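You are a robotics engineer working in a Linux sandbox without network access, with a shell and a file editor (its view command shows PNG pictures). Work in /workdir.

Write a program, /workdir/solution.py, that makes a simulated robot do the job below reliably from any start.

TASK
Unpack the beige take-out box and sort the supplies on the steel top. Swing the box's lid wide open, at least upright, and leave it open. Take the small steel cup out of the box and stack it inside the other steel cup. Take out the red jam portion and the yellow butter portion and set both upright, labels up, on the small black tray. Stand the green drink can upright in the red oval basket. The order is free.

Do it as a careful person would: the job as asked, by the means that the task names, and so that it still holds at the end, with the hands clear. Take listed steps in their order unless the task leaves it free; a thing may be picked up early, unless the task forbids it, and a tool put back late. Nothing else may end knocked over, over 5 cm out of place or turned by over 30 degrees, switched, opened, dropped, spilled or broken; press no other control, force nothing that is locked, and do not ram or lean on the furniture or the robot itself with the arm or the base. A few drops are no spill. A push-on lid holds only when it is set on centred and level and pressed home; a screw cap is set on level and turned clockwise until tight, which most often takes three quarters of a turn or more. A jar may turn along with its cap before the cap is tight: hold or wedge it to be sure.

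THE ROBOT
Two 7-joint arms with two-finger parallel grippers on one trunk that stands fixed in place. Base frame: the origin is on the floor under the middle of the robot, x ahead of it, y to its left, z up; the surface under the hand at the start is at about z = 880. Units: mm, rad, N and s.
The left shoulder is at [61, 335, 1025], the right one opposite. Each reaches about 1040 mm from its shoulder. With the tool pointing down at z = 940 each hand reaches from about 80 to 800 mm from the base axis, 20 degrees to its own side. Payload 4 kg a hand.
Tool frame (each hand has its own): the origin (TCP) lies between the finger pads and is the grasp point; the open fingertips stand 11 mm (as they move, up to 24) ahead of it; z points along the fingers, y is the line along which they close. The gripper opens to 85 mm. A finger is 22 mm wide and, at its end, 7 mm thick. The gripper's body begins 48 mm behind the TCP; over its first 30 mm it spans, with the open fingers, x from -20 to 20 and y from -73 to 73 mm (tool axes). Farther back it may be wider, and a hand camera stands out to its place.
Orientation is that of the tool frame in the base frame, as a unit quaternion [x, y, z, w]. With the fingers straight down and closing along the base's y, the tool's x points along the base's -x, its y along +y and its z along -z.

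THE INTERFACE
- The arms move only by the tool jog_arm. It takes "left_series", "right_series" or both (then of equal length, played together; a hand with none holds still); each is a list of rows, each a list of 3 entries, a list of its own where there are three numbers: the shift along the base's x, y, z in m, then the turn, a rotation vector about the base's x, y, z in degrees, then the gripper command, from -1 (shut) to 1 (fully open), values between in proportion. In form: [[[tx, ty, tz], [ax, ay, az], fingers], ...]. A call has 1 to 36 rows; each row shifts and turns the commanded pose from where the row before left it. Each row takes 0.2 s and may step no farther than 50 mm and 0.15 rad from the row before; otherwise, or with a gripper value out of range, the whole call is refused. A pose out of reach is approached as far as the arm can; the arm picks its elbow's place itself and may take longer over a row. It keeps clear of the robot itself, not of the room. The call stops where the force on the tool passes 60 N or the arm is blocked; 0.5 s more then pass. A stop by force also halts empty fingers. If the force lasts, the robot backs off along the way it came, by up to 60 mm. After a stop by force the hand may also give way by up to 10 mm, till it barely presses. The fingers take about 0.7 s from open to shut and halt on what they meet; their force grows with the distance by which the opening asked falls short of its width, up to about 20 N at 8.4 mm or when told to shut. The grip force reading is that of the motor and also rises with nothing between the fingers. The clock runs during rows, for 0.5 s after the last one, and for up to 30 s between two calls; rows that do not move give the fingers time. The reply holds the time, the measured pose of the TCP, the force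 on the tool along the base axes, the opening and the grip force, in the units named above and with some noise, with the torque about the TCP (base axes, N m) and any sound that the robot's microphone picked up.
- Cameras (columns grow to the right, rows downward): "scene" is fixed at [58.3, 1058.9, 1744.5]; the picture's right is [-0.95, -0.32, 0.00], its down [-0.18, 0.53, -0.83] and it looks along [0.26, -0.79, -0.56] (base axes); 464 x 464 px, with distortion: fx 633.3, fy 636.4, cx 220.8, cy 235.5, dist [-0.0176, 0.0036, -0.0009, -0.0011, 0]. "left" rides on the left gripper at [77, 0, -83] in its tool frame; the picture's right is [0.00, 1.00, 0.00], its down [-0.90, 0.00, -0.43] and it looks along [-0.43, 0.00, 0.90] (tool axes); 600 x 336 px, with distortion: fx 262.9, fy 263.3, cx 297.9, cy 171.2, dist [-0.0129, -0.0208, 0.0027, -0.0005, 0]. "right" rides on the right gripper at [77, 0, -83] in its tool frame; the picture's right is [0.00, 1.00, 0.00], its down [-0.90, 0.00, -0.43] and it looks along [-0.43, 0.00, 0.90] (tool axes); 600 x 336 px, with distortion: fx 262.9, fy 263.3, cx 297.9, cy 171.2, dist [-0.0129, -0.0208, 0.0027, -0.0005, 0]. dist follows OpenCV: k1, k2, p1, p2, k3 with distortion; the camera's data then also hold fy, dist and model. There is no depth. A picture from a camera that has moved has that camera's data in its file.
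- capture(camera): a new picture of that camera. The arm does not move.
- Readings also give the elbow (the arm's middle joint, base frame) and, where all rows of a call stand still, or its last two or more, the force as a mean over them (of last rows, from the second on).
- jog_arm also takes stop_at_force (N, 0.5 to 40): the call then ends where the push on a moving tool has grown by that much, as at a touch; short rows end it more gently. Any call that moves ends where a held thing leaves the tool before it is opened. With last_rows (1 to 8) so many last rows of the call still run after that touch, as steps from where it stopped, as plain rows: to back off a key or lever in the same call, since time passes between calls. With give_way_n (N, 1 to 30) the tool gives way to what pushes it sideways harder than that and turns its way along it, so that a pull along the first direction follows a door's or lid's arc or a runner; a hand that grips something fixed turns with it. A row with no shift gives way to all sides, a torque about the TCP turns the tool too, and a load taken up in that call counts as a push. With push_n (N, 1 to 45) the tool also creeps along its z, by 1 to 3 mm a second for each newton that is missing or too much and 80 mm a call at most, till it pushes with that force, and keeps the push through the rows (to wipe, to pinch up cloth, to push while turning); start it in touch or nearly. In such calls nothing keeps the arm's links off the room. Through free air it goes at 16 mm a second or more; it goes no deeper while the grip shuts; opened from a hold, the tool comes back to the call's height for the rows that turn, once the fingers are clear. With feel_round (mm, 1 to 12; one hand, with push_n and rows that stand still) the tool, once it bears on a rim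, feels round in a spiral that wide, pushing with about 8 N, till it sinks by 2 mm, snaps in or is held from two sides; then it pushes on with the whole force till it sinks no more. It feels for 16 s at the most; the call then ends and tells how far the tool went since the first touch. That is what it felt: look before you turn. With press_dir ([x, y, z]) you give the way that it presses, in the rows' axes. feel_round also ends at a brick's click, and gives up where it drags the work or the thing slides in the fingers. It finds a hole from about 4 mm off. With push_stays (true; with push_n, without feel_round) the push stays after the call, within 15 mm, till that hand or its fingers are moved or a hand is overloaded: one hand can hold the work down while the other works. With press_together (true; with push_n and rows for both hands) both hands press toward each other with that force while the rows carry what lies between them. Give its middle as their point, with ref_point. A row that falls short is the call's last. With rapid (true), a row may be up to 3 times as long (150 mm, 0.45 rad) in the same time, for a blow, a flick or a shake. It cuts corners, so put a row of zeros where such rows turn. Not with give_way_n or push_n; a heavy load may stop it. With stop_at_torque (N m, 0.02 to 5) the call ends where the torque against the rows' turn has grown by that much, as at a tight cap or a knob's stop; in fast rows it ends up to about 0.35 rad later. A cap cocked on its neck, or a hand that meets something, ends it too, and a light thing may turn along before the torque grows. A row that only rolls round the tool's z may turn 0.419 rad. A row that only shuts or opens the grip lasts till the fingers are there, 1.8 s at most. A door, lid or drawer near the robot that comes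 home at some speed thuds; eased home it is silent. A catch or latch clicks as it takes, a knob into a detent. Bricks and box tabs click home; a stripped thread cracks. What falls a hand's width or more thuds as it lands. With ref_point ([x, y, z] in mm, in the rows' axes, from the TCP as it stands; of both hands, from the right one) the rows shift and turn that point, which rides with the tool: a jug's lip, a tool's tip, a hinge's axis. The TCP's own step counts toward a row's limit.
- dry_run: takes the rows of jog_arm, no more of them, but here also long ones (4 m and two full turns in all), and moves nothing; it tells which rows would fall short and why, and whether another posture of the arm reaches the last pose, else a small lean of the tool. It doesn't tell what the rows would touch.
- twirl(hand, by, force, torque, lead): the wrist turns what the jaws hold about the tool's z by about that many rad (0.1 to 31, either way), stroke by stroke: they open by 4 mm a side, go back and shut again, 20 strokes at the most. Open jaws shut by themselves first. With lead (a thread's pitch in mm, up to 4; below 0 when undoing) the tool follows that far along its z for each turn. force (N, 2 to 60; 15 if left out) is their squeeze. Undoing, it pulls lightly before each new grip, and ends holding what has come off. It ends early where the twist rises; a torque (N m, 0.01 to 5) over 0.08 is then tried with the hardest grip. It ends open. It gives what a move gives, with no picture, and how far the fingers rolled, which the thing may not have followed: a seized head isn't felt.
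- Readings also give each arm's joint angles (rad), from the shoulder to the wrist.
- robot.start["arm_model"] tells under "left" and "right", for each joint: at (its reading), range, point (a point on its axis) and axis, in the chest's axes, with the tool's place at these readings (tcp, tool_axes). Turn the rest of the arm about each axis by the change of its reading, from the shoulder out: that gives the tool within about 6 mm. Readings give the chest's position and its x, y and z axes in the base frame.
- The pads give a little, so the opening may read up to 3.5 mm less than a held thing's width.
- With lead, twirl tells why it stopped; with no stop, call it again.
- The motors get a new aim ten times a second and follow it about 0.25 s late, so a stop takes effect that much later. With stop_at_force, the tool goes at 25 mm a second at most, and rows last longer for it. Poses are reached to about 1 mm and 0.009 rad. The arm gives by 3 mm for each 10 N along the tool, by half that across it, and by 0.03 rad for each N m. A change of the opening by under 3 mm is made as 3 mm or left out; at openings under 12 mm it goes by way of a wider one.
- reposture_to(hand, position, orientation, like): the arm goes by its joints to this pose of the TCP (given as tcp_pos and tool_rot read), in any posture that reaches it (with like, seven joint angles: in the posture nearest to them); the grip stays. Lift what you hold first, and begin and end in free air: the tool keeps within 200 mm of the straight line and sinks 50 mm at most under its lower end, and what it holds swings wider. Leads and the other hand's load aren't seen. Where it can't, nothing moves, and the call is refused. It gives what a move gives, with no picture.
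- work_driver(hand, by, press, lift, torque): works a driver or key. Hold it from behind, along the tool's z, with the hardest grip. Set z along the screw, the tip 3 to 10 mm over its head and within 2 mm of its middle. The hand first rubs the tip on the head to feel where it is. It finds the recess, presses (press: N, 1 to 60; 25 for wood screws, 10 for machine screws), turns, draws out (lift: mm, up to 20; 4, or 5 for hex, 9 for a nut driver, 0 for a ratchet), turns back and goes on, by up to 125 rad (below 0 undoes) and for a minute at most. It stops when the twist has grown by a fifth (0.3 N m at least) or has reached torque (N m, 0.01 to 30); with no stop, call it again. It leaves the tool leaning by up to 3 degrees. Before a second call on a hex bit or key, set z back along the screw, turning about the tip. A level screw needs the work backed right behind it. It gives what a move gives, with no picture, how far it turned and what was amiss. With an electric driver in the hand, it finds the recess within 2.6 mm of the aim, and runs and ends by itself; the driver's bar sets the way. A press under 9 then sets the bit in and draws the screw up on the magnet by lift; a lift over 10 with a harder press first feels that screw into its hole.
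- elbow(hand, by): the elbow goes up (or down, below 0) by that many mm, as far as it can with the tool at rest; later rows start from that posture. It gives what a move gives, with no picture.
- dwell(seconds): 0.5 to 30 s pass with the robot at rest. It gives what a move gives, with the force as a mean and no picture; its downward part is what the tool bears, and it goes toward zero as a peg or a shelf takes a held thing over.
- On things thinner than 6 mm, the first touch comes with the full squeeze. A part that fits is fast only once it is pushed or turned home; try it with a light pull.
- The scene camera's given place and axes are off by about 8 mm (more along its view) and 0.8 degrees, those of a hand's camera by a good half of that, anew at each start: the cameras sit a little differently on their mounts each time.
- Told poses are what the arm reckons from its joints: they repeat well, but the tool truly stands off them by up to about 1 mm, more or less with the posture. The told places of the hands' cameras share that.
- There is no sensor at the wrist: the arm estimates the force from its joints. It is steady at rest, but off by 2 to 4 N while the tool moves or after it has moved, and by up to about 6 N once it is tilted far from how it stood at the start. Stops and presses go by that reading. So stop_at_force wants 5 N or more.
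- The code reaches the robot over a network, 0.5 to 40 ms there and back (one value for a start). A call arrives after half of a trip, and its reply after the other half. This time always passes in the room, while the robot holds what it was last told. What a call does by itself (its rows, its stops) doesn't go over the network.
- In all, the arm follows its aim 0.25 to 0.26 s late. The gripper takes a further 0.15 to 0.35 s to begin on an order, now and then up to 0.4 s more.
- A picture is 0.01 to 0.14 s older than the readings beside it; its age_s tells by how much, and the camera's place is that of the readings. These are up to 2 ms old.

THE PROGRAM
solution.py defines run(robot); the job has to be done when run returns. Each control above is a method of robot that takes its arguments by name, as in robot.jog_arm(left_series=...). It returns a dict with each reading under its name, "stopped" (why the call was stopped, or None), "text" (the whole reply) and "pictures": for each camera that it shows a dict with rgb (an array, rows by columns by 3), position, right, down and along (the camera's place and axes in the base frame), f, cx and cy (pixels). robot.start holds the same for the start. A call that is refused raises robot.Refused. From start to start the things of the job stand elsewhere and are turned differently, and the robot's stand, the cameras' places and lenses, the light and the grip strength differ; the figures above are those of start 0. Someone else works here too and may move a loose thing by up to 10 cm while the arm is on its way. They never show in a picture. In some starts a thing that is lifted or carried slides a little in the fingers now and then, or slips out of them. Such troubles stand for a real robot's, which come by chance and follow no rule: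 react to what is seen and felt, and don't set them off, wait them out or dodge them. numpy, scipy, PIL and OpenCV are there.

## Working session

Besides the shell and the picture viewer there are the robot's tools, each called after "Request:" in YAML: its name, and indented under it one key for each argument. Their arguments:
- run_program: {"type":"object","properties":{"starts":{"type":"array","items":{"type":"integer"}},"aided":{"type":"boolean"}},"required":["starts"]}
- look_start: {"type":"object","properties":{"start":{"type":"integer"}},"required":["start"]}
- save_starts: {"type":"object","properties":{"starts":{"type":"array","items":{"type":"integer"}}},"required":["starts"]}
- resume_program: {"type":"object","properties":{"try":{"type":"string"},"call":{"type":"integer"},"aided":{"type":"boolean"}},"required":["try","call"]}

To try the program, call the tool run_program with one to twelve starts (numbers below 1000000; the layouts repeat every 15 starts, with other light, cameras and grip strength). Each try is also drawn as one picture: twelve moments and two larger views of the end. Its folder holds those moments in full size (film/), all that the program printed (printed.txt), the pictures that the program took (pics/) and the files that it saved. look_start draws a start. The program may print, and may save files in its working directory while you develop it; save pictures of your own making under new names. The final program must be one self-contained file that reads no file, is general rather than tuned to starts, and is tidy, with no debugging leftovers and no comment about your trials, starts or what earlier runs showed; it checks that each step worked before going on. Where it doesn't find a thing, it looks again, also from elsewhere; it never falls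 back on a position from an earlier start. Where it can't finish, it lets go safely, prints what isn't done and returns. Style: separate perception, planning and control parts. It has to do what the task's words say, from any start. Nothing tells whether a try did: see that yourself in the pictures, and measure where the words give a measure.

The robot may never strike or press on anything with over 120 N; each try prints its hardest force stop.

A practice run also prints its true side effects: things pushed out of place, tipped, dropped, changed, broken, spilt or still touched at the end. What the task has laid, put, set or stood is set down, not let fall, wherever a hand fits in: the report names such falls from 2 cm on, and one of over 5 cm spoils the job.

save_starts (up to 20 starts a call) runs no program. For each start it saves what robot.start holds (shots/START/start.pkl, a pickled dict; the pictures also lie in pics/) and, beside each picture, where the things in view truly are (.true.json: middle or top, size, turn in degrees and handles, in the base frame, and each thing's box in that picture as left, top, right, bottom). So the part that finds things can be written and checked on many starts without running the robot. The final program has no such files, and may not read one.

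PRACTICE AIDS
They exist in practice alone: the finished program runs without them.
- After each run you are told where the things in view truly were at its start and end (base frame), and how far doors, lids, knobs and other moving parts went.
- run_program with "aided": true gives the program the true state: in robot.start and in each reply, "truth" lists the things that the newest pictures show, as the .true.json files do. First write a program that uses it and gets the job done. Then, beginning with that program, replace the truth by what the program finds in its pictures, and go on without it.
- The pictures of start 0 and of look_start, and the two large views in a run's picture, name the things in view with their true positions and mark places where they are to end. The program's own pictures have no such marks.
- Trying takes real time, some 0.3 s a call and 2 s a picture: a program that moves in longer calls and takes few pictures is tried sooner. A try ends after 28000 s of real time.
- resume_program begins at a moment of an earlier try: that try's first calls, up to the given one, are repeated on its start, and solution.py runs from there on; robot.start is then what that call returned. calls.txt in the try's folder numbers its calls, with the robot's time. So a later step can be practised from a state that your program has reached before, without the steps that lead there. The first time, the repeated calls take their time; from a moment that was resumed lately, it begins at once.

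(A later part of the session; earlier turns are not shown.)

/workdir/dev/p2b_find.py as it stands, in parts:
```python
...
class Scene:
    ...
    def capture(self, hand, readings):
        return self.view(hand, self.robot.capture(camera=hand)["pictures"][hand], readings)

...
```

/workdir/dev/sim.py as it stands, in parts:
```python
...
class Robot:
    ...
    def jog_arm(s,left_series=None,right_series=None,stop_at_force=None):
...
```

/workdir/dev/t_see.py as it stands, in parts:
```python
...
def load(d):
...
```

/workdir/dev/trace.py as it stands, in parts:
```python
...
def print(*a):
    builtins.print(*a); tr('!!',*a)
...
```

Request:
run_program:
  starts: [1046,2047,3048,4049,5050,6051,7052,8053,9054,10055,11056,12057]

```text
start 1046: the program ran to its end; ended at 221 s after 149 calls; force stops 0; side effects: none; picture: runs/010_start1046/film.png
truly, at the start (base frame, mm): take-out box lid middle [744.0, 12.0, 969.0], turned to 24.7 degrees (shut 0.0, open 125.0); sauce cup middle [730.0, 12.0, 902.0], turned 90.0 degrees; sauce cup prep top [598.0, 213.0, 884.0], turned 155.0 degrees; jam portion middle [730.0, -54.0, 898.0], turned 90.0 degrees; bill tray middle [440.0, 25.0, 887.0], turned -50.0 degrees; butter portion middle [730.0, 78.0, 898.0], turned 90.0 degrees; drink can middle [769.0, -180.0, 941.0], turned -115.0 degrees; serving basket middle [540.0, -178.0, 902.0], turned 180.0 degrees; retarder thermostat middle [353.0, -150.0, 845.0], turned to 90.0 degrees (shut 0.0, open 180.0); sauce cup middle [598.0, 213.0, 898.0], turned 155.0 degrees
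truly, at the end (base frame, mm): take-out box lid middle [853.0, 12.0, 982.0], turned to 113.8 degrees (shut 0.0, open 125.0); sauce cup middle [598.0, 213.0, 917.0], turned 100.0 degrees; sauce cup prep top [598.0, 213.0, 884.0], turned 155.0 degrees; jam portion middle [420.0, 49.0, 898.0], turned 100.0 degrees; bill tray middle [440.0, 25.0, 887.0], turned -50.0 degrees; butter portion middle [460.0, 1.0, 898.0], turned 90.0 degrees; drink can middle [540.0, -178.0, 945.0], turned -115.0 degrees; serving basket middle [540.0, -178.0, 902.0], turned -180.0 degrees; retarder thermostat middle [353.0, -150.0, 845.0], turned to 90.0 degrees (shut 0.0, open 180.0); lemon half middle [540.0, 493.0, 904.0], turned 90.0 degrees; side plate middle [510.0, 510.0, 892.0], turned 90.0 degrees; sauce cup middle [598.0, 213.0, 898.0], turned 155.0 degrees; lemon half middle [510.0, 545.0, 904.0], turned 90.0 degrees
truly, parts that move: take-out box lid turns from 0 (shut) to 125 (open) degrees: 24.7 at the start, 24.7 to 113.8 on the way, 113.8 at the end; retarder thermostat turns from 0 (shut) to 180 (open) degrees: 90 at the start, 90 to 90 on the way, 90 at the end; top dough drawer slides from 0 (shut) to 380 (open) mm: -0 at the start, -0 to -0 on the way, -0 at the end; fourth dough drawer slides from 0 (shut) to 380 (open) mm: -0 at the start, -0 to -0 on the way, -0 at the end; middle dough drawer slides from 0 (shut) to 380 (open) mm: -0 at the start, -0 to -0 on the way, -0 at the end
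All done.

start 2047: the program ran to its end; ended at 218 s after 149 calls; force stops 0; side effects: none; picture: runs/010_start2047/film.png
truly, at the start (base frame, mm): take-out box lid middle [708.0, 0.0, 969.0], turned to 24.7 degrees (shut 0.0, open 125.0); sauce cup middle [694.0, 0.0, 902.0], turned 90.0 degrees; sauce cup prep top [482.0, 238.0, 884.0], turned 68.0 degrees; jam portion middle [694.0, -66.0, 898.0], turned 90.0 degrees; bill tray middle [417.0, 55.0, 887.0], turned -99.0 degrees; butter portion middle [694.0, 66.0, 898.0], turned 90.0 degrees; drink can middle [665.0, -189.0, 941.0], turned -2.0 degrees; serving basket middle [504.0, -190.0, 902.0], turned 180.0 degrees; sauce cup middle [482.0, 238.0, 898.0], turned 68.0 degrees; retarder thermostat middle [253.0, -200.0, 845.0], turned to 90.0 degrees (shut 0.0, open 180.0); lemon half middle [380.0, 443.0, 904.0], turned 90.0 degrees; lemon half middle [440.0, 443.0, 904.0], turned 90.0 degrees; side plate middle [410.0, 460.0, 892.0], turned 90.0 degrees
truly, at the end (base frame, mm): take-out box lid middle [818.0, 0.0, 981.0], turned to 114.6 degrees (shut 0.0, open 125.0); sauce cup middle [482.0, 238.0, 918.0], turned 100.0 degrees; sauce cup prep top [482.0, 238.0, 884.0], turned 67.0 degrees; jam portion middle [412.0, 26.0, 898.0], turned 90.0 degrees; bill tray middle [417.0, 55.0, 887.0], turned -99.0 degrees; butter portion middle [423.0, 84.0, 898.0], turned 89.0 degrees; drink can middle [504.0, -190.0, 945.0], turned -2.0 degrees; serving basket middle [504.0, -190.0, 902.0], turned 180.0 degrees; sauce cup middle [482.0, 238.0, 898.0], turned 67.0 degrees; side plate middle [410.0, 460.0, 892.0], turned 90.0 degrees; retarder thermostat middle [253.0, -200.0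, 845.0], turned to 90.0 degrees (shut 0.0, open 180.0)
truly, parts that move: take-out box lid turns from 0 (shut) to 125 (open) degrees: 24.7 at the start, 24.7 to 114.6 on the way, 114.6 at the end; retarder thermostat turns from 0 (shut) to 180 (open) degrees: 90 at the start, 90 to 90 on the way, 90 at the end; top dough drawer slides from 0 (shut) to 380 (open) mm: -0 at the start, -0 to -0 on the way, -0 at the end; fourth dough drawer slides from 0 (shut) to 380 (open) mm: -0 at the start, -0 to -0 on the way, -0 at the end; middle dough drawer slides from 0 (shut) to 380 (open) mm: -0 at the start, -0 to -0 on the way, -0 at the end
All done.

start 3048: the program ran to its end; ended at 268 s after 162 calls; force stops 0; side effects: none; picture: runs/010_start3048/film.png
truly, at the start (base frame, mm): take-out box lid middle [739.0, -50.0, 969.0], turned to 24.7 degrees (shut 0.0, open 125.0); sauce cup middle [725.0, -50.0, 902.0], turned 90.0 degrees; sauce cup prep top [712.0, 150.0, 884.0], turned -42.0 degrees; jam portion middle [725.0, -116.0, 898.0], turned 90.0 degrees; bill tray middle [436.0, 113.0, 887.0], turned -153.0 degrees; butter portion middle [725.0, 16.0, 898.0], turned 90.0 degrees; drink can middle [769.0, -231.0, 941.0], turned -84.0 degrees; serving basket middle [480.0, -228.0, 902.0], turned -146.0 degrees; retarder thermostat middle [253.0, -250.0, 845.0], turned to 90.0 degrees (shut 0.0, open 180.0); lemon half middle [380.0, 393.0, 904.0], turned 90.0 degrees; lemon half middle [440.0, 393.0, 904.0], turned 90.0 degrees; side plate middle [410.0, 410.0, 892.0], turned 90.0 degrees; lemon half middle [410.0, 445.0, 904.0], turned 90.0 degrees
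truly, at the end (base frame, mm): take-out box lid middle [849.0, -50.0, 981.0], turned to 114.3 degrees (shut 0.0, open 125.0); sauce cup middle [714.0, 150.0, 918.0], turned 89.0 degrees; sauce cup prep top [714.0, 150.0, 884.0], turned -41.0 degrees; jam portion middle [409.0, 100.0, 898.0], turned 103.0 degrees; bill tray middle [436.0, 113.0, 887.0], turned -153.0 degrees; butter portion middle [463.0, 126.0, 898.0], turned 90.0 degrees; drink can middle [481.0, -228.0, 945.0], turned -84.0 degrees; serving basket middle [480.0, -228.0, 902.0], turned -146.0 degrees; lemon half middle [380.0, 393.0, 904.0], turned 90.0 degrees; lemon half middle [440.0, 393.0, 904.0], turned 90.0 degrees; side plate middle [410.0, 410.0, 892.0], turned 90.0 degrees; lemon half middle [410.0, 445.0, 904.0], turned 90.0 degrees; retarder thermostat middle [253.0, -250.0, 845.0], turned to 90.0 degrees (shut 0.0, open 180.0)
truly, parts that move: take-out box lid turns from 0 (shut) to 125 (open) degrees: 24.7 at the start, 24.7 to 114.3 on the way, 114.3 at the end; retarder thermostat turns from 0 (shut) to 180 (open) degrees: 90 at the start, 90 to 90 on the way, 90 at the end; top dough drawer slides from 0 (shut) to 380 (open) mm: -0 at the start, -0 to -0 on the way, -0 at the end; fourth dough drawer slides from 0 (shut) to 380 (open) mm: -0 at the start, -0 to -0 on the way, -0 at the end; lemon press lever turns from 0 (shut) to 80 (open) degrees: -0 at the start, -0 to -0 on the way, -0 at the end; middle dough drawer slides from 0 (shut) to 380 (open) mm: -0 at the start, -0 to -0 on the way, -0 at the end
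there is too little room round the jam
All done.

start 4049: the program ran to its end; ended at 218 s after 150 calls; force stops 0; side effects: none; picture: runs/010_start4049/film.png
truly, at the start (base frame, mm): take-out box lid middle [644.0, 84.0, 969.0], turned to 24.7 degrees (shut 0.0, open 125.0); sauce cup middle [630.0, 84.0, 902.0], turned 90.0 degrees; sauce cup prep top [544.0, 255.0, 884.0], turned -119.0 degrees; jam portion middle [630.0, 18.0, 898.0], turned 90.0 degrees; bill tray middle [390.0, 130.0, 887.0], turned 173.0 degrees; butter portion middle [630.0, 150.0, 898.0], turned 90.0 degrees; drink can middle [608.0, -209.0, 941.0], turned 176.0 degrees; serving basket middle [377.0, -142.0, 902.0], turned 82.0 degrees; sauce cup middle [544.0, 255.0, 898.0], turned -119.0 degrees; retarder thermostat middle [253.0, -150.0, 845.0], turned to 90.0 degrees (shut 0.0, open 180.0); lemon half middle [380.0, 493.0, 904.0], turned 90.0 degrees; lemon half middle [440.0, 493.0, 904.0], turned 90.0 degrees; side plate middle [410.0, 510.0, 892.0], turned 90.0 degrees; lemon half middle [410.0, 545.0, 904.0], turned 90.0 degrees; take-out box middle [630.0, 84.0, 900.0], turned -90.0 degrees
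truly, at the end (base frame, mm): take-out box lid middle [754.0, 84.0, 981.0], turned to 114.2 degrees (shut 0.0, open 125.0); sauce cup middle [546.0, 255.0, 918.0], turned 109.0 degrees; sauce cup prep top [546.0, 255.0, 884.0], turned -119.0 degrees; jam portion middle [361.0, 133.0, 898.0], turned 130.0 degrees; bill tray middle [390.0, 130.0, 887.0], turned 173.0 degrees; butter portion middle [419.0, 125.0, 898.0], turned 84.0 degrees; drink can middle [377.0, -142.0, 945.0], turned 176.0 degrees; serving basket middle [377.0, -142.0, 902.0], turned 82.0 degrees; lemon half middle [380.0, 493.0, 904.0], turned 90.0 degrees; sauce cup middle [546.0, 255.0, 898.0], turned -119.0 degrees; side plate middle [410.0, 510.0, 892.0], turned 90.0 degrees; retarder thermostat middle [253.0, -150.0, 845.0], turned to 90.0 degrees (shut 0.0, open 180.0)
truly, parts that move: take-out box lid turns from 0 (shut) to 125 (open) degrees: 24.7 at the start, 24.7 to 114.2 on the way, 114.2 at the end; retarder thermostat turns from 0 (shut) to 180 (open) degrees: 90 at the start, 90 to 90 on the way, 90 at the end; top dough drawer slides from 0 (shut) to 380 (open) mm: -0 at the start, -0 to -0 on the way, -0 at the end; fourth dough drawer slides from 0 (shut) to 380 (open) mm: -0 at the start, -0 to -0 on the way, -0 at the end
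All done.

start 5050: the program ran to its end; ended at 217 s after 147 calls; force stops 0; side effects: none; picture: runs/010_start5050/film.png
truly, at the start (base frame, mm): take-out box lid middle [552.0, 0.0, 969.0], turned to 24.7 degrees (shut 0.0, open 125.0); sauce cup middle [538.0, 0.0, 902.0], turned 90.0 degrees; sauce cup prep top [518.0, 232.0, 884.0], turned -134.0 degrees; jam portion middle [538.0, -66.0, 898.0], turned 90.0 degrees; bill tray middle [334.0, 123.0, 887.0], turned 105.0 degrees; butter portion middle [538.0, 66.0, 898.0], turned 90.0 degrees; drink can middle [686.0, -126.0, 941.0], turned -39.0 degrees; serving basket middle [348.0, -190.0, 902.0], turned 180.0 degrees; sauce cup middle [518.0, 232.0, 898.0], turned -134.0 degrees; retarder thermostat middle [203.0, -200.0, 845.0], turned to 90.0 degrees (shut 0.0, open 180.0); take-out box middle [538.0, 0.0, 900.0], turned -90.0 degrees; lemon half middle [330.0, 443.0, 904.0], turned 90.0 degrees; lemon half middle [390.0, 443.0, 904.0], turned 90.0 degrees
truly, at the end (base frame, mm): take-out box lid middle [662.0, 0.0, 981.0], turned to 114.3 degrees (shut 0.0, open 125.0); sauce cup middle [519.0, 232.0, 919.0], turned 110.0 degrees; sauce cup prep top [519.0, 232.0, 884.0], turned -134.0 degrees; jam portion middle [326.0, 151.0, 898.0], turned 90.0 degrees; bill tray middle [334.0, 123.0, 887.0], turned 105.0 degrees; butter portion middle [342.0, 93.0, 898.0], turned 90.0 degrees; drink can middle [348.0, -190.0, 945.0], turned -39.0 degrees; serving basket middle [348.0, -190.0, 902.0], turned 180.0 degrees; lemon half middle [330.0, 443.0, 904.0], turned 90.0 degrees; lemon half middle [390.0, 443.0, 904.0], turned 90.0 degrees; side plate middle [360.0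, 460.0, 892.0], turned 90.0 degrees; lemon half middle [360.0, 495.0, 904.0], turned 90.0 degrees; sauce cup middle [519.0, 232.0, 898.0], turned -134.0 degrees; retarder thermostat middle [203.0, -200.0, 845.0], turned to 90.0 degrees (shut 0.0, open 180.0)
truly, parts that move: take-out box lid turns from 0 (shut) to 125 (open) degrees: 24.7 at the start, 24.7 to 114.3 on the way, 114.3 at the end; retarder thermostat turns from 0 (shut) to 180 (open) degrees: 90 at the start, 90 to 90 on the way, 90 at the end; top dough drawer slides from 0 (shut) to 380 (open) mm: -0 at the start, -0 to -0 on the way, -0 at the end; fourth dough drawer slides from 0 (shut) to 380 (open) mm: -0 at the start, -0 to -0 on the way, -0 at the end
All done.

start 6051: the program ran to its end; ended at 219 s after 149 calls; force stops 0; side effects: none; picture: runs/010_start6051/film.png
truly, at the start (base frame, mm): take-out box lid middle [766.0, 0.0, 969.0], turned to 24.7 degrees (shut 0.0, open 125.0); sauce cup middle [752.0, 0.0, 902.0], turned 90.0 degrees; sauce cup prep top [655.0, 247.0, 884.0], turned 168.0 degrees; jam portion middle [752.0, -66.0, 898.0], turned 90.0 degrees; bill tray middle [541.0, 84.0, 887.0], turned 47.0 degrees; butter portion middle [752.0, 66.0, 898.0], turned 90.0 degrees; drink can middle [745.0, -250.0, 941.0], turned -110.0 degrees; serving basket middle [534.0, -196.0, 902.0], turned 170.0 degrees; retarder thermostat middle [303.0, -200.0, 845.0], turned to 90.0 degrees (shut 0.0, open 180.0); sauce cup middle [655.0, 247.0, 898.0], turned 168.0 degrees; lemon half middle [430.0, 443.0, 904.0], turned 90.0 degrees; lemon half middle [490.0, 443.0, 904.0], turned 90.0 degrees
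truly, at the end (base frame, mm): take-out box lid middle [875.0, 0.0, 982.0], turned to 113.8 degrees (shut 0.0, open 125.0); sauce cup middle [656.0, 247.0, 917.0], turned 89.0 degrees; sauce cup prep top [656.0, 247.0, 884.0], turned 169.0 degrees; jam portion middle [521.0, 63.0, 898.0], turned 90.0 degrees; bill tray middle [541.0, 84.0, 887.0], turned 47.0 degrees; butter portion middle [562.0, 106.0, 898.0], turned 90.0 degrees; drink can middle [533.0, -196.0, 945.0], turned -110.0 degrees; serving basket middle [534.0, -196.0, 902.0], turned 170.0 degrees; retarder thermostat middle [303.0, -200.0, 845.0], turned to 90.0 degrees (shut 0.0, open 180.0); sauce cup middle [656.0, 247.0, 898.0], turned 169.0 degrees
truly, parts that move: take-out box lid turns from 0 (shut) to 125 (open) degrees: 24.7 at the start, 24.7 to 113.8 on the way, 113.8 at the end; retarder thermostat turns from 0 (shut) to 180 (open) degrees: 90 at the start, 90 to 90 on the way, 90 at the end; top dough drawer slides from 0 (shut) to 380 (open) mm: -0 at the start, -0 to -0 on the way, -0 at the end; fourth dough drawer slides from 0 (shut) to 380 (open) mm: -0 at the start, -0 to -0 on the way, -0 at the end; middle dough drawer slides from 0 (shut) to 380 (open) mm: -0 at the start, -0 to -0 on the way, -0 at the end
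All done.

start 7052: the program ran to its end; ended at 221 s after 149 calls; force stops 0; side effects: none; picture: runs/010_start7052/film.png
truly, at the start (base frame, mm): take-out box lid middle [680.0, 0.0, 969.0], turned to 24.7 degrees (shut 0.0, open 125.0); sauce cup middle [666.0, 0.0, 902.0], turned 90.0 degrees; sauce cup prep top [695.0, 251.0, 884.0], turned 37.0 degrees; jam portion middle [666.0, -66.0, 898.0], turned 90.0 degrees; bill tray middle [334.0, 34.0, 887.0], turned 100.0 degrees; butter portion middle [666.0, 66.0, 898.0], turned 90.0 degrees; drink can middle [704.0, -176.0, 941.0], turned 147.0 degrees; serving basket middle [443.0, -216.0, 902.0], turned -167.0 degrees; retarder thermostat middle [203.0, -200.0, 845.0], turned to 90.0 degrees (shut 0.0, open 180.0); lemon half middle [330.0, 443.0, 904.0], turned 90.0 degrees; lemon half middle [390.0, 443.0, 904.0], turned 90.0 degrees; side plate middle [360.0, 460.0, 892.0], turned 90.0 degrees; lemon half middle [360.0, 495.0, 904.0], turned 90.0 degrees
truly, at the end (base frame, mm): take-out box lid middle [788.0, 0.0, 983.0], turned to 112.7 degrees (shut 0.0, open 125.0); sauce cup middle [696.0, 251.0, 919.0], turned 110.0 degrees; sauce cup prep top [696.0, 251.0, 884.0], turned 37.0 degrees; jam portion middle [329.0, 65.0, 898.0], turned 90.0 degrees; bill tray middle [334.0, 34.0, 887.0], turned 100.0 degrees; butter portion middle [339.0, 3.0, 898.0], turned 90.0 degrees; drink can middle [443.0, -217.0, 945.0], turned 145.0 degrees; serving basket middle [443.0, -216.0, 902.0], turned -167.0 degrees; lemon half middle [330.0, 443.0, 904.0], turned 90.0 degrees; lemon half middle [390.0, 443.0, 904.0], turned 90.0 degrees; side plate middle [360.0, 460.0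, 892.0], turned 90.0 degrees; lemon half middle [360.0, 495.0, 904.0], turned 90.0 degrees; retarder thermostat middle [203.0, -200.0, 845.0], turned to 90.0 degrees (shut 0.0, open 180.0)
truly, parts that move: take-out box lid turns from 0 (shut) to 125 (open) degrees: 24.7 at the start, 24.7 to 112.7 on the way, 112.7 at the end; retarder thermostat turns from 0 (shut) to 180 (open) degrees: 90 at the start, 90 to 90 on the way, 90 at the end; top dough drawer slides from 0 (shut) to 380 (open) mm: -0 at the start, -0 to -0 on the way, -0 at the end; fourth dough drawer slides from 0 (shut) to 380 (open) mm: -0 at the start, -0 to -0 on the way, -0 at the end; middle dough drawer slides from 0 (shut) to 380 (open) mm: -0 at the start, -0 to -0 on the way, -0 at the end; lemon press lever turns from 0 (shut) to 80 (open) degrees: -0 at the start, -0 to -0 on the way, -0 at the end
All done.

start 8053: the program ran to its end; ended at 210 s after 147 calls; force stops 0; side effects: none; picture: runs/010_start8053/film.png
truly, at the start (base frame, mm): take-out box lid middle [594.0, 71.0, 969.0], turned to 24.7 degrees (shut 0.0, open 125.0); sauce cup middle [580.0, 71.0, 902.0], turned 90.0 degrees; sauce cup prep top [277.0, 256.0, 884.0], turned -133.0 degrees; jam portion middle [580.0, 5.0, 898.0], turned 90.0 degrees; bill tray middle [352.0, 96.0, 887.0], turned -38.0 degrees; butter portion middle [580.0, 137.0, 898.0], turned 90.0 degrees; drink can middle [678.0, -260.0, 941.0], turned -82.0 degrees; serving basket middle [372.0, -190.0, 902.0], turned 16.0 degrees; sauce cup middle [277.0, 256.0, 898.0], turned -133.0 degrees; retarder thermostat middle [203.0, -200.0, 845.0], turned to 90.0 degrees (shut 0.0, open 180.0); take-out box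 middle [580.0, 71.0, 900.0], turned -90.0 degrees; lemon half middle [330.0, 443.0, 904.0], turned 90.0 degrees; lemon half middle [390.0, 443.0, 904.0], turned 90.0 degrees; side plate middle [360.0, 460.0, 892.0], turned 90.0 degrees
truly, at the end (base frame, mm): take-out box lid middle [704.0, 71.0, 981.0], turned to 114.2 degrees (shut 0.0, open 125.0); sauce cup middle [279.0, 256.0, 918.0], turned 88.0 degrees; sauce cup prep top [279.0, 256.0, 884.0], turned -133.0 degrees; jam portion middle [329.0, 113.0, 898.0], turned 109.0 degrees; bill tray middle [352.0, 96.0, 887.0], turned -38.0 degrees; butter portion middle [374.0, 75.0, 898.0], turned 89.0 degrees; drink can middle [373.0, -190.0, 945.0], turned -88.0 degrees; serving basket middle [372.0, -190.0, 902.0], turned 16.0 degrees; sauce cup middle [279.0, 256.0, 898.0], turned -133.0 degrees; lemon half middle [330.0, 443.0, 904.0], turned 90.0 degrees; side plate middle [360.0, 460.0, 892.0], turned 90.0 degrees; lemon half middle [360.0, 495.0, 904.0], turned 90.0 degrees; retarder thermostat middle [203.0, -200.0, 845.0], turned to 90.0 degrees (shut 0.0, open 180.0)
truly, parts that move: take-out box lid turns from 0 (shut) to 125 (open) degrees: 24.7 at the start, 24.7 to 114.2 on the way, 114.2 at the end; retarder thermostat turns from 0 (shut) to 180 (open) degrees: 90 at the start, 90 to 90 on the way, 90 at the end; top dough drawer slides from 0 (shut) to 380 (open) mm: -0 at the start, -0 to -0 on the way, -0 at the end; fourth dough drawer slides from 0 (shut) to 380 (open) mm: -0 at the start, -0 to -0 on the way, -0 at the end
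All done.

start 9054: the program ran to its end; ended at 290 s after 191 calls; force stops 0; side effects: none; picture: runs/010_start9054/film.png
truly, at the start (base frame, mm): take-out box lid middle [514.0, 0.0, 969.0], turned to 24.7 degrees (shut 0.0, open 125.0); sauce cup middle [500.0, 0.0, 902.0], turned 90.0 degrees; sauce cup prep top [463.0, 172.0, 884.0], turned -29.0 degrees; jam portion middle [500.0, -66.0, 898.0], turned 90.0 degrees; bill tray middle [294.0, -37.0, 887.0], turned 4.0 degrees; butter portion middle [500.0, 66.0, 898.0], turned 90.0 degrees; drink can middle [692.0, -105.0, 941.0], turned 56.0 degrees; serving basket middle [363.0, -213.0, 902.0], turned 3.0 degrees; sauce cup middle [463.0, 172.0, 898.0], turned -29.0 degrees; take-out box middle [500.0, 0.0, 900.0], turned -90.0 degrees; retarder thermostat middle [203.0, -200.0, 845.0], turned to 90.0 degrees (shut 0.0, open 180.0); lemon half middle [330.0, 443.0, 904.0], turned 90.0 degrees; lemon half middle [390.0, 443.0, 904.0], turned 90.0 degrees; side plate middle [360.0, 460.0, 892.0], turned 90.0 degrees; lemon half middle [360.0, 495.0, 904.0], turned 90.0 degrees
truly, at the end (base frame, mm): take-out box lid middle [623.0, 0.0, 982.0], turned to 113.7 degrees (shut 0.0, open 125.0); sauce cup middle [464.0, 172.0, 917.0], turned 100.0 degrees; sauce cup prep top [464.0, 172.0, 884.0], turned -28.0 degrees; jam portion middle [263.0, -38.0, 898.0], turned 131.0 degrees; bill tray middle [294.0, -37.0, 887.0], turned 4.0 degrees; butter portion middle [325.0, -37.0, 898.0], turned 90.0 degrees; drink can middle [364.0, -213.0, 945.0], turned 56.0 degrees; serving basket middle [363.0, -213.0, 902.0], turned 3.0 degrees; lemon half middle [330.0, 443.0, 904.0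], turned 90.0 degrees; lemon half middle [390.0, 443.0, 904.0], turned 90.0 degrees; side plate middle [360.0, 460.0, 892.0], turned 90.0 degrees; sauce cup middle [464.0, 172.0, 898.0], turned -28.0 degrees; retarder thermostat middle [203.0, -200.0, 845.0], turned to 90.0 degrees (shut 0.0, open 180.0)
truly, parts that move: take-out box lid turns from 0 (shut) to 125 (open) degrees: 24.7 at the start, 24.7 to 113.7 on the way, 113.7 at the end; retarder thermostat turns from 0 (shut) to 180 (open) degrees: 90 at the start, 90 to 90 on the way, 90 at the end; top dough drawer slides from 0 (shut) to 380 (open) mm: -0 at the start, -0 to -0 on the way, -0 at the end; fourth dough drawer slides from 0 (shut) to 380 (open) mm: -0 at the start, -0 to -0 on the way, -0 at the end; middle dough drawer slides from 0 (shut) to 380 (open) mm: -0 at the start, -0 to -0 on the way, -0 at the end
the can slipped out of the fingers
the can slipped out of the fingers
All done.

start 10055: the program ran to its end; ended at 225 s after 149 calls; force stops 0; side effects: none; picture: runs/010_start10055/film.png
truly, at the start (base frame, mm): take-out box lid middle [722.0, -50.0, 969.0], turned to 24.7 degrees (shut 0.0, open 125.0); sauce cup middle [708.0, -50.0, 902.0], turned 90.0 degrees; sauce cup prep top [679.0, 191.0, 884.0], turned -137.0 degrees; jam portion middle [708.0, -116.0, 898.0], turned 90.0 degrees; bill tray middle [397.0, 18.0, 887.0], turned 41.0 degrees; butter portion middle [708.0, 16.0, 898.0], turned 90.0 degrees; drink can middle [696.0, -216.0, 941.0], turned 128.0 degrees; serving basket middle [495.0, -179.0, 902.0], turned 3.0 degrees; retarder thermostat middle [253.0, -250.0, 845.0], turned to 90.0 degrees (shut 0.0, open 180.0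); lemon half middle [380.0, 393.0, 904.0], turned 90.0 degrees; lemon half middle [440.0, 393.0, 904.0], turned 90.0 degrees; side plate middle [410.0, 410.0, 892.0], turned 90.0 degrees; sauce cup middle [679.0, 191.0, 898.0], turned -137.0 degrees; lemon half middle [410.0, 445.0, 904.0], turned 90.0 degrees
truly, at the end (base frame, mm): take-out box lid middle [831.0, -50.0, 982.0], turned to 113.3 degrees (shut 0.0, open 125.0); sauce cup middle [680.0, 191.0, 917.0], turned 100.0 degrees; sauce cup prep top [680.0, 191.0, 884.0], turned -136.0 degrees; jam portion middle [375.0, 0.0, 898.0], turned 90.0 degrees; bill tray middle [397.0, 18.0, 887.0], turned 41.0 degrees; butter portion middle [419.0, 37.0, 898.0], turned 90.0 degrees; drink can middle [495.0, -179.0, 945.0], turned 127.0 degrees; serving basket middle [495.0, -179.0, 902.0], turned 3.0 degrees; lemon half middle [380.0, 393.0, 904.0], turned 90.0 degrees; lemon half middle [440.0, 393.0, 904.0], turned 90.0 degrees; side plate middle [410.0, 410.0, 892.0], turned 90.0 degrees; lemon half middle [410.0, 445.0, 904.0], turned 90.0 degrees; retarder thermostat middle [253.0, -250.0, 845.0], turned to 90.0 degrees (shut 0.0, open 180.0)
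truly, parts that move: take-out box lid turns from 0 (shut) to 125 (open) degrees: 24.7 at the start, 24.7 to 113.3 on the way, 113.3 at the end; retarder thermostat turns from 0 (shut) to 180 (open) degrees: 90 at the start, 90 to 90 on the way, 90 at the end; top dough drawer slides from 0 (shut) to 380 (open) mm: -0 at the start, -0 to -0 on the way, -0 at the end; fourth dough drawer slides from 0 (shut) to 380 (open) mm: -0 at the start, -0 to -0 on the way, -0 at the end; lemon press lever turns from 0 (shut) to 80 (open) degrees: -0 at the start, -0 to -0 on the way, -0 at the end
All done.

start 11056: the program ran to its end; ended at 261 s after 168 calls; force stops 0; side effects: none; picture: runs/010_start11056/film.png
truly, at the start (base frame, mm): take-out box lid middle [576.0, 50.0, 969.0], turned to 24.7 degrees (shut 0.0, open 125.0); sauce cup middle [562.0, 50.0, 902.0], turned 90.0 degrees; sauce cup prep top [462.0, 225.0, 884.0], turned -148.0 degrees; jam portion middle [562.0, -16.0, 898.0], turned 90.0 degrees; bill tray middle [336.0, 78.0, 887.0], turned -6.0 degrees; butter portion middle [562.0, 116.0, 898.0], turned 90.0 degrees; drink can middle [694.0, -194.0, 941.0], turned 11.0 degrees; serving basket middle [352.0, -152.0, 902.0], turned -98.0 degrees; sauce cup middle [462.0, 225.0, 898.0], turned -148.0 degrees; retarder thermostat middle [253.0, -150.0, 845.0], turned to 90.0 degrees (shut 0.0, open 180.0); take-out box middle [562.0, 50.0, 900.0], turned -90.0 degrees
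truly, at the end (base frame, mm): take-out box lid middle [687.0, 50.0, 980.0], turned to 115.1 degrees (shut 0.0, open 125.0); sauce cup middle [462.0, 226.0, 917.0], turned 90.0 degrees; sauce cup prep top [462.0, 226.0, 884.0], turned -146.0 degrees; jam portion middle [305.0, 83.0, 898.0], turned 90.0 degrees; bill tray middle [336.0, 78.0, 887.0], turned -6.0 degrees; butter portion middle [367.0, 73.0, 898.0], turned 90.0 degrees; drink can middle [352.0, -152.0, 945.0], turned 11.0 degrees; serving basket middle [352.0, -152.0, 902.0], turned -98.0 degrees; sauce cup middle [462.0, 226.0, 898.0], turned -146.0 degrees; lemon half middle [380.0, 493.0, 904.0], turned 90.0 degrees; lemon half middle [440.0, 493.0, 904.0], turned 90.0 degrees; side plate middle [410.0, 510.0, 892.0], turned 90.0 degrees; retarder thermostat middle [253.0, -150.0, 845.0], turned to 90.0 degrees (shut 0.0, open 180.0)
truly, parts that move: take-out box lid turns from 0 (shut) to 125 (open) degrees: 24.7 at the start, 24.7 to 115.1 on the way, 115.1 at the end; retarder thermostat turns from 0 (shut) to 180 (open) degrees: 90 at the start, 90 to 90 on the way, 90 at the end; top dough drawer slides from 0 (shut) to 380 (open) mm: -0 at the start, -0 to -0 on the way, -0 at the end; fourth dough drawer slides from 0 (shut) to 380 (open) mm: -0 at the start, -0 to -0 on the way, -0 at the end; middle dough drawer slides from 0 (shut) to 380 (open) mm: -0 at the start, -0 to -0 on the way, -0 at the end
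there is too little room round the jam
All done.

start 12057: the program ran to its end; ended at 217 s after 149 calls; force stops 0; side effects: none; picture: runs/010_start12057/film.png
truly, at the start (base frame, mm): take-out box lid middle [722.0, 0.0, 969.0], turned to 24.7 degrees (shut 0.0, open 125.0); sauce cup middle [708.0, 0.0, 902.0], turned 90.0 degrees; sauce cup prep top [577.0, 175.0, 884.0], turned 168.0 degrees; jam portion middle [708.0, -66.0, 898.0], turned 90.0 degrees; bill tray middle [446.0, -14.0, 887.0], turned -167.0 degrees; butter portion middle [708.0, 66.0, 898.0], turned 90.0 degrees; drink can middle [753.0, -187.0, 941.0], turned -12.0 degrees; serving basket middle [518.0, -190.0, 902.0], turned 180.0 degrees; sauce cup middle [577.0, 175.0, 898.0], turned 168.0 degrees; retarder thermostat middle [253.0, -200.0, 845.0], turned to 90.0 degrees (shut 0.0, open 180.0); lemon half middle [380.0, 443.0, 904.0], turned 90.0 degrees; lemon half middle [440.0, 443.0, 904.0], turned 90.0 degrees
truly, at the end (base frame, mm): take-out box lid middle [830.0, 0.0, 982.0], turned to 113.1 degrees (shut 0.0, open 125.0); sauce cup middle [577.0, 175.0, 919.0], turned 100.0 degrees; sauce cup prep top [577.0, 175.0, 884.0], turned 168.0 degrees; jam portion middle [417.0, -21.0, 898.0], turned 69.0 degrees; bill tray middle [446.0, -14.0, 887.0], turned -167.0 degrees; butter portion middle [474.0, -7.0, 898.0], turned 91.0 degrees; drink can middle [519.0, -190.0, 945.0], turned -12.0 degrees; serving basket middle [518.0, -190.0, 902.0], turned 180.0 degrees; retarder thermostat middle [253.0, -200.0, 845.0], turned to 90.0 degrees (shut 0.0, open 180.0); sauce cup middle [577.0, 175.0, 898.0], turned 168.0 degrees
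truly, parts that move: take-out box lid turns from 0 (shut) to 125 (open) degrees: 24.7 at the start, 24.7 to 113.1 on the way, 113.1 at the end; retarder thermostat turns from 0 (shut) to 180 (open) degrees: 90 at the start, 90 to 90 on the way, 90 at the end; top dough drawer slides from 0 (shut) to 380 (open) mm: -0 at the start, -0 to -0 on the way, -0 at the end; fourth dough drawer slides from 0 (shut) to 380 (open) mm: -0 at the start, -0 to -0 on the way, -0 at the end; middle dough drawer slides from 0 (shut) to 380 (open) mm: -0 at the start, -0 to -0 on the way, -0 at the end
All done.
```

View /workdir/runs/010_start9054/film.png

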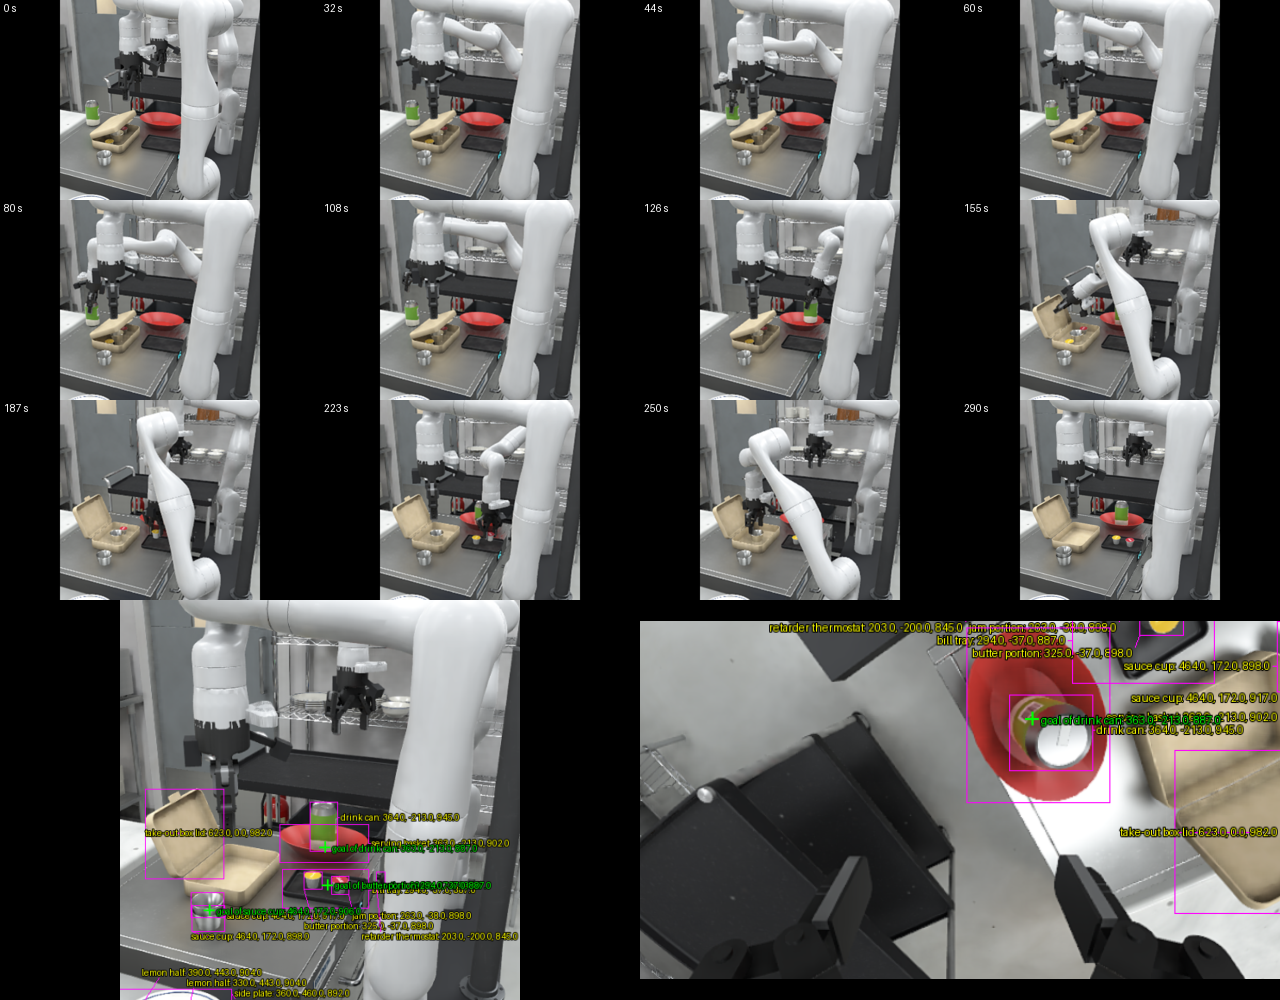

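```bash
cd /workdir; cut -c1-220 runs/010_start9054/calls.txt | sed -n 14,85p | paste -sd' ' ; ls runs/010_start9054/pics | grep png | head -24 | paste -sd' '; cat dev/mont.py; cat dev/trace.py; python3 - <<'E'
import json,glob
for f in sorted(glob.glob('/workdir/runs/010_start9054/pics/*.json'))[3:22]:
    d=json.load(open(f)); print(f[-16:],[round(x) for x in d['position']],[round(x,2) for x in d['along']])
E
```

```text
14 15.7 s capture 15 31.5 s jog_arm 16 32.5 s dwell 17 32.5 s capture 18 33.9 s jog_arm 19 34.9 s dwell 20 34.9 s capture 21 36.2 s jog_arm 22 37.2 s dwell 23 37.2 s capture 24 38.5 s jog_arm 25 41.8 s jog_arm 26 43.6 s jog_arm 27 45.5 s jog_arm 28 47.0 s jog_arm 29 48.7 s jog_arm 30 54.1 s jog_arm 31 55.1 s dwell 32 55.1 s capture 33 59.8 s jog_arm 34 60.8 s dwell 35 60.8 s capture 36 67.3 s jog_arm 37 68.3 s dwell 38 68.3 s capture 39 69.8 s jog_arm 40 70.8 s dwell 41 70.9 s capture 42 72.3 s jog_arm 43 73.3 s dwell 44 73.3 s capture 45 74.6 s jog_arm 46 78.1 s jog_arm 47 79.9 s jog_arm 48 81.5 s jog_arm 49 83.0 s jog_arm 50 84.8 s jog_arm 51 90.1 s jog_arm 52 91.1 s dwell 53 91.1 s capture 54 97.0 s jog_arm 55 98.0 s dwell 56 98.0 s capture 57 108.2 s jog_arm 58 109.2 s dwell 59 109.2 s capture 60 110.6 s jog_arm 61 111.6 s dwell 62 111.6 s capture 63 112.7 s jog_arm 64 113.7 s dwell 65 113.7 s capture 66 114.8 s jog_arm 67 118.2 s jog_arm 68 120.0 s jog_arm 69 125.6 s jog_arm 70 126.6 s dwell 71 126.7 s capture 72 128.1 s jog_arm 73 129.1 s dwell 74 129.1 s capture 75 130.1 s jog_arm 76 133.5 s jog_arm 77 134.8 s jog_arm 78 136.7 s jog_arm 79 137.7 s dwell 80 137.7 s capture 81 139.8 s jog_arm 82 142.3 s jog_arm 83 143.3 s dwell 84 143.3 s capture 85 145.3 s jog_arm
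000_left.png 000_right.png 000_scene.png 004_left.png 008_left.png 013_right.png 016_right.png 020_right.png 023_right.png 027_right.png 039_right.png 043_right.png 047_right.png 050_right.png 054_right.png 065_right.png 069_right.png 073_right.png 076_right.png 079_right.png 087_right.png 090_right.png 097_right.png 102_left.png
import sys,glob
from PIL import Image,ImageDraw
def mont(files,out,cols=3,scale=1.0):
    ims=[Image.open(f).convert('RGB') for f in files]
    w=int(max(i.width for i in ims)*scale);h=int(max(i.height for i in ims)*scale)
    W=Image.new('RGB',(w*cols,h*((len(ims)+cols-1)//cols)))
    for k,(i,f) in enumerate(zip(ims,files)):
        i=i.resize((int(i.width*scale),int(i.height*scale)),Image.LANCZOS)
        ImageDraw.Draw(i).text((2,2),'/'.join(f.split('/')[-3:]).replace('pics/',''),fill=(255,0,255))
        W.paste(i,(w*(k%cols),h*(k//cols)))
    W.save(out)
if __name__=='__main__':
    mont(sys.argv[4:],sys.argv[1],int(sys.argv[2]),float(sys.argv[3]))


# ---------------- dev tracing (not part of the final program) ----------------
import json, builtins, time, traceback
LOG=[]; TRUTH={}; JOB=[]
def tr(*a):
    with open('trace.txt','a') as f: builtins.print(*a,file=f)
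def print(*a):
    builtins.print(*a); tr('!!',*a)
def _wrap(cls,name,after=None,before=None):
    f=getattr(cls,name) if cls else globals()[name]
    def g(*a,**k):
        if before: before(*a,**k)
        r=f(*a,**k)
        if after: after(r,*a,**k)
        return r
    if cls: setattr(cls,name,g)
    else: globals()[name]=g
def _send(r,s,h,rows,**o):
    x=s.readings
    tr('  t',x['time'],h,len(rows),np.round(s.pose(h)).astype(int).tolist(),'F',x[h+'_wrist_force'],'w',x[h+'_width'],('STOP '+r[:70]) if r else '',[l for l in x['text'].split('\n') if 'sound' in l.lower()] or '')
_wrap(Arms,'send',_send)
N={'jam portion':'jam','butter portion':'butter','drink can':'can','bill tray':'tray','serving basket':'basket','take-out box':'box','take-out box lid':'lid'}
def _truth(truth):
    TRUTH.clear(); TRUTH['cups']=[t for t in truth if t['name']=='sauce cup']
    for t in truth:
        if t['name'] in N: TRUTH[N[t['name']]]=t
def _capture(s,hand,readings):
    rep=s.robot.capture(camera=hand); _truth(rep.get('truth') or [])
    import inspect
    tag='/'.join([f.function for f in inspect.stack()[2:6] if f.function not in('g','attempt','run','do_step')][::-1])
    j=JOB[0]
    LOG.append(dict(tag=tag,cam=hand,truth=rep.get('truth') or [],held=[j.held.name,j.held.foot.tolist(),j.held.axis.tolist()] if j.held else None,
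        things={n:[t.foot.tolist(),float(t.yaw),t.axis.tolist(),float(t.lid)] for n,t in s.things.items()},readings={k:v for k,v in readings.items() if k.startswith(hand)}))
    json.dump(LOG,open('log.json','w')); tr(' look',len(LOG),hand,tag)
    return s.view(hand,rep['pictures'][hand],readings)
Scene.capture=_capture
_wrap(Job,'__init__',lambda r,s,robot:JOB.append(s))
def _err(t):
    c=TRUTH.get(t.name)
    if 'cup' in t.name and TRUTH.get('cups'): c=min(TRUTH['cups'],key=lambda c:np.linalg.norm(t.middle-c['centre']))
    if not c: return ''
    e=t.middle-c['centre']
    return f"err {np.round(e if t.name in ROUND else e[:2],1).tolist()} tilt {c['tilt']}"+(f" lid {t.lid-TRUTH['lid']['now']:.1f}" if t.name=='box' and 'lid' in TRUTH else '')
def _acc(r,s,score,t,last):
    tr('    find',t and t.name,'ok' if r else 'NO',round(score,2),t and np.round(t.foot).tolist(),t and round(float(t.yaw)),t and round(float(t.lid)),t and _err(t))
_wrap(Scene,'accept',_acc)
def _fit(r,held,view):
    t=carried(r[1],*view.tool); tr('    fit',t.name,round(r[0],2),np.round(t.foot).tolist(),'lean',round(t.lean),_err(t))
_wrap(None,'fit_held',_fit)
_wrap(None,'plan_transfer',lambda r,*a,**k:tr('    plan',r and (r.hand,r.opening,np.round(r.grasp).tolist(),np.round(r.release).tolist(),round(r.cost))))
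_wrap(Job,'do_step',before=lambda s,step,c:tr('STEP',step,round(time.process_time())))
_wrap(Job,'inspect',before=lambda s,step:tr('INSPECT',step,round(time.process_time())))
_run=run
def run(robot):
    try: _run(robot)
    except Exception: print(traceback.format_exc()[-900:])
cs/004_left.json [440, 140, 1228] [0.58, 0.0, -0.81]
cs/008_left.json [372, 98, 1275] [0.25, 0.09, -0.96]
s/013_right.json [441, -140, 1227] [0.58, -0.0, -0.81]
s/016_right.json [372, -99, 1274] [0.25, -0.1, -0.96]
s/020_right.json [726, -84, 1182] [-0.23, -0.13, -0.96]
s/023_right.json [735, -81, 1144] [-0.23, -0.14, -0.96]
s/027_right.json [737, -79, 1125] [-0.23, -0.13, -0.96]
s/039_right.json [545, -81, 1133] [0.7, -0.13, -0.7]
s/043_right.json [704, -86, 1178] [-0.17, -0.21, -0.96]
s/047_right.json [731, -88, 1182] [-0.25, -0.09, -0.96]
s/050_right.json [738, -86, 1144] [-0.25, -0.09, -0.96]
s/054_right.json [743, -86, 1125] [-0.26, -0.09, -0.96]
s/065_right.json [579, -86, 1155] [0.57, -0.11, -0.81]
s/069_right.json [711, -101, 1179] [-0.26, -0.05, -0.96]
s/073_right.json [570, -78, 1144] [0.64, -0.11, -0.76]
s/076_right.json [578, -81, 1108] [0.64, -0.11, -0.76]
s/079_right.json [584, -81, 1089] [0.64, -0.12, -0.76]
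s/087_right.json [220, -189, 1071] [0.64, -0.11, -0.76]
s/090_right.json [268, -196, 1066] [0.64, -0.11, -0.76]
```

```bash
cd /workdir; cp solution.py dev/solution_run010.py; cat > solution.py <<'E'
def run(robot):
    keys=('time','right_tcp_pos','right_tool_rot','right_width','right_gripper_force','right_wrist_force','stopped')
    print([robot.start.get(k) for k in keys])
    robot.capture(camera='right'); robot.capture(camera='scene')
    for k in range(8):
        r=robot.jog_arm(right_series=[[[0,0,0.008],[0,0,0],-1]])
        print([r.get(k) for k in keys],[ (t['centre'],t['tilt']) for t in r.get('truth') or [] if t['name']=='drink can'])
        if k in(1,3,7):
            r=robot.capture(camera='right'); print([ (t['centre'],t['tilt']) for t in r.get('truth') or [] if t['name']=='drink can'])
        if r['stopped']: break
E
```

```text
(no output)
```

Request:
resume_program:
  try: "010_start9054"
  call: 26
  aided: true

```text
start 9054: the program ran to its end; ended at 50 s after 13 calls; force stops 0; side effects: limette can is still touched; picture: runs/011_start9054/film.png
truly, at the start (base frame, mm): take-out box lid middle [514.0, 0.0, 969.0], turned to 24.7 degrees (shut 0.0, open 125.0); sauce cup middle [500.0, 0.0, 902.0], turned 90.0 degrees; sauce cup prep top [463.0, 172.0, 884.0], turned -29.0 degrees; jam portion middle [500.0, -66.0, 898.0], turned 90.0 degrees; bill tray middle [294.0, -37.0, 887.0], turned 4.0 degrees; butter portion middle [500.0, 66.0, 898.0], turned 90.0 degrees; drink can middle [692.0, -105.0, 941.0], turned 56.0 degrees; serving basket middle [363.0, -213.0, 902.0], turned 3.0 degrees; sauce cup middle [463.0, 172.0, 898.0], turned -29.0 degrees; take-out box middle [500.0, 0.0, 900.0], turned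 -90.0 degrees; retarder thermostat middle [203.0, -200.0, 845.0], turned to 90.0 degrees (shut 0.0, open 180.0); lemon half middle [330.0, 443.0, 904.0], turned 90.0 degrees; lemon half middle [390.0, 443.0, 904.0], turned 90.0 degrees; side plate middle [360.0, 460.0, 892.0], turned 90.0 degrees; lemon half middle [360.0, 495.0, 904.0], turned 90.0 degrees
truly, at the end (base frame, mm): take-out box lid middle [514.0, 0.0, 969.0], turned to 24.7 degrees (shut 0.0, open 125.0); sauce cup middle [500.0, 0.0, 902.0], turned 90.0 degrees; sauce cup prep top [463.0, 172.0, 884.0], turned -29.0 degrees; jam portion middle [500.0, -66.0, 898.0], turned 90.0 degrees; bill tray middle [294.0, -37.0, 887.0], turned 4.0 degrees; butter portion middle [500.0, 66.0, 898.0], turned 90.0 degrees; drink can middle [693.0, -104.0, 962.0], turned 56.0 degrees; serving basket middle [363.0, -213.0, 902.0], turned 3.0 degrees; take-out box middle [500.0, 0.0, 900.0], turned -90.0 degrees; lemon half middle [330.0, 443.0, 904.0], turned 90.0 degrees; lemon half middle [390.0, 443.0, 904.0], turned 90.0 degrees; side plate middle [360.0, 460.0, 892.0], turned 90.0 degrees; lemon half middle [360.0, 495.0, 904.0], turned 90.0 degrees; sauce cup middle [463.0, 172.0, 898.0], turned -29.0 degrees
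truly, parts that move: take-out box lid turns from 0 (shut) to 125 (open) degrees: 24.7 at the start, 24.7 to 24.7 on the way, 24.7 at the end; retarder thermostat turns from 0 (shut) to 180 (open) degrees: 90 at the start, 90 to 90 on the way, 90 at the end; top dough drawer slides from 0 (shut) to 380 (open) mm: -0 at the start, -0 to -0 on the way, -0 at the end
[43.6, [692.5, -104.5, 974.2], [0.962, 0.258, 0.082, -0.022], 65.9, 27.5, [-1.1, -2.6, 0.4], None]
[44.6, [693.1, -105.2, 982.1], [0.962, 0.258, 0.082, -0.022], 65.9, 27.1, [-1.5, -1.4, -4.3], None] [([693.0, -106.0, 949.0], 0)]
[45.4, [693.4, -104.1, 992.7], [0.962, 0.258, 0.084, -0.023], 65.9, 14.1, [-1.0, -1.5, 1.1], None] [([694.0, -104.0, 941.0], 0)]
[([694.0, -104.0, 941.0], 0)]
[46.6, [692.5, -104.9, 997.3], [0.962, 0.258, 0.085, -0.024], 65.9, 28.3, [-0.8, -1.1, -5.0], None] [([693.0, -105.0, 946.0], 0)]
[47.3, [692.5, -104.6, 1006.7], [0.962, 0.258, 0.085, -0.024], 65.9, 27.5, [-0.2, -1.3, -5.5], None] [([693.0, -105.0, 955.0], 0)]
[([693.0, -105.0, 955.0], 0)]
[48.0, [692.3, -103.7, 1017.1], [0.962, 0.259, 0.086, -0.024], 67.0, 0.4, [-1.0, -2.2, -1.9], None] [([693.0, -102.0, 941.0], 1)]
[48.8, [692.9, -105.0, 1022.3], [0.962, 0.258, 0.084, -0.023], 65.5, 27.9, [-1.2, -2.6, -5.9], None] [([693.0, -104.0, 946.0], 1)]
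[49.5, [692.7, -105.2, 1029.3], [0.962, 0.257, 0.084, -0.024], 65.5, 27.2, [-1.5, -1.0, -5.0], None] [([693.0, -104.0, 953.0], 1)]
[50.2, [692.9, -104.7, 1038.1], [0.962, 0.258, 0.085, -0.024], 65.5, 27.5, [-1.2, -1.5, -5.7], None] [([693.0, -104.0, 962.0], 1)]
[([693.0, -104.0, 962.0], 1)]
```

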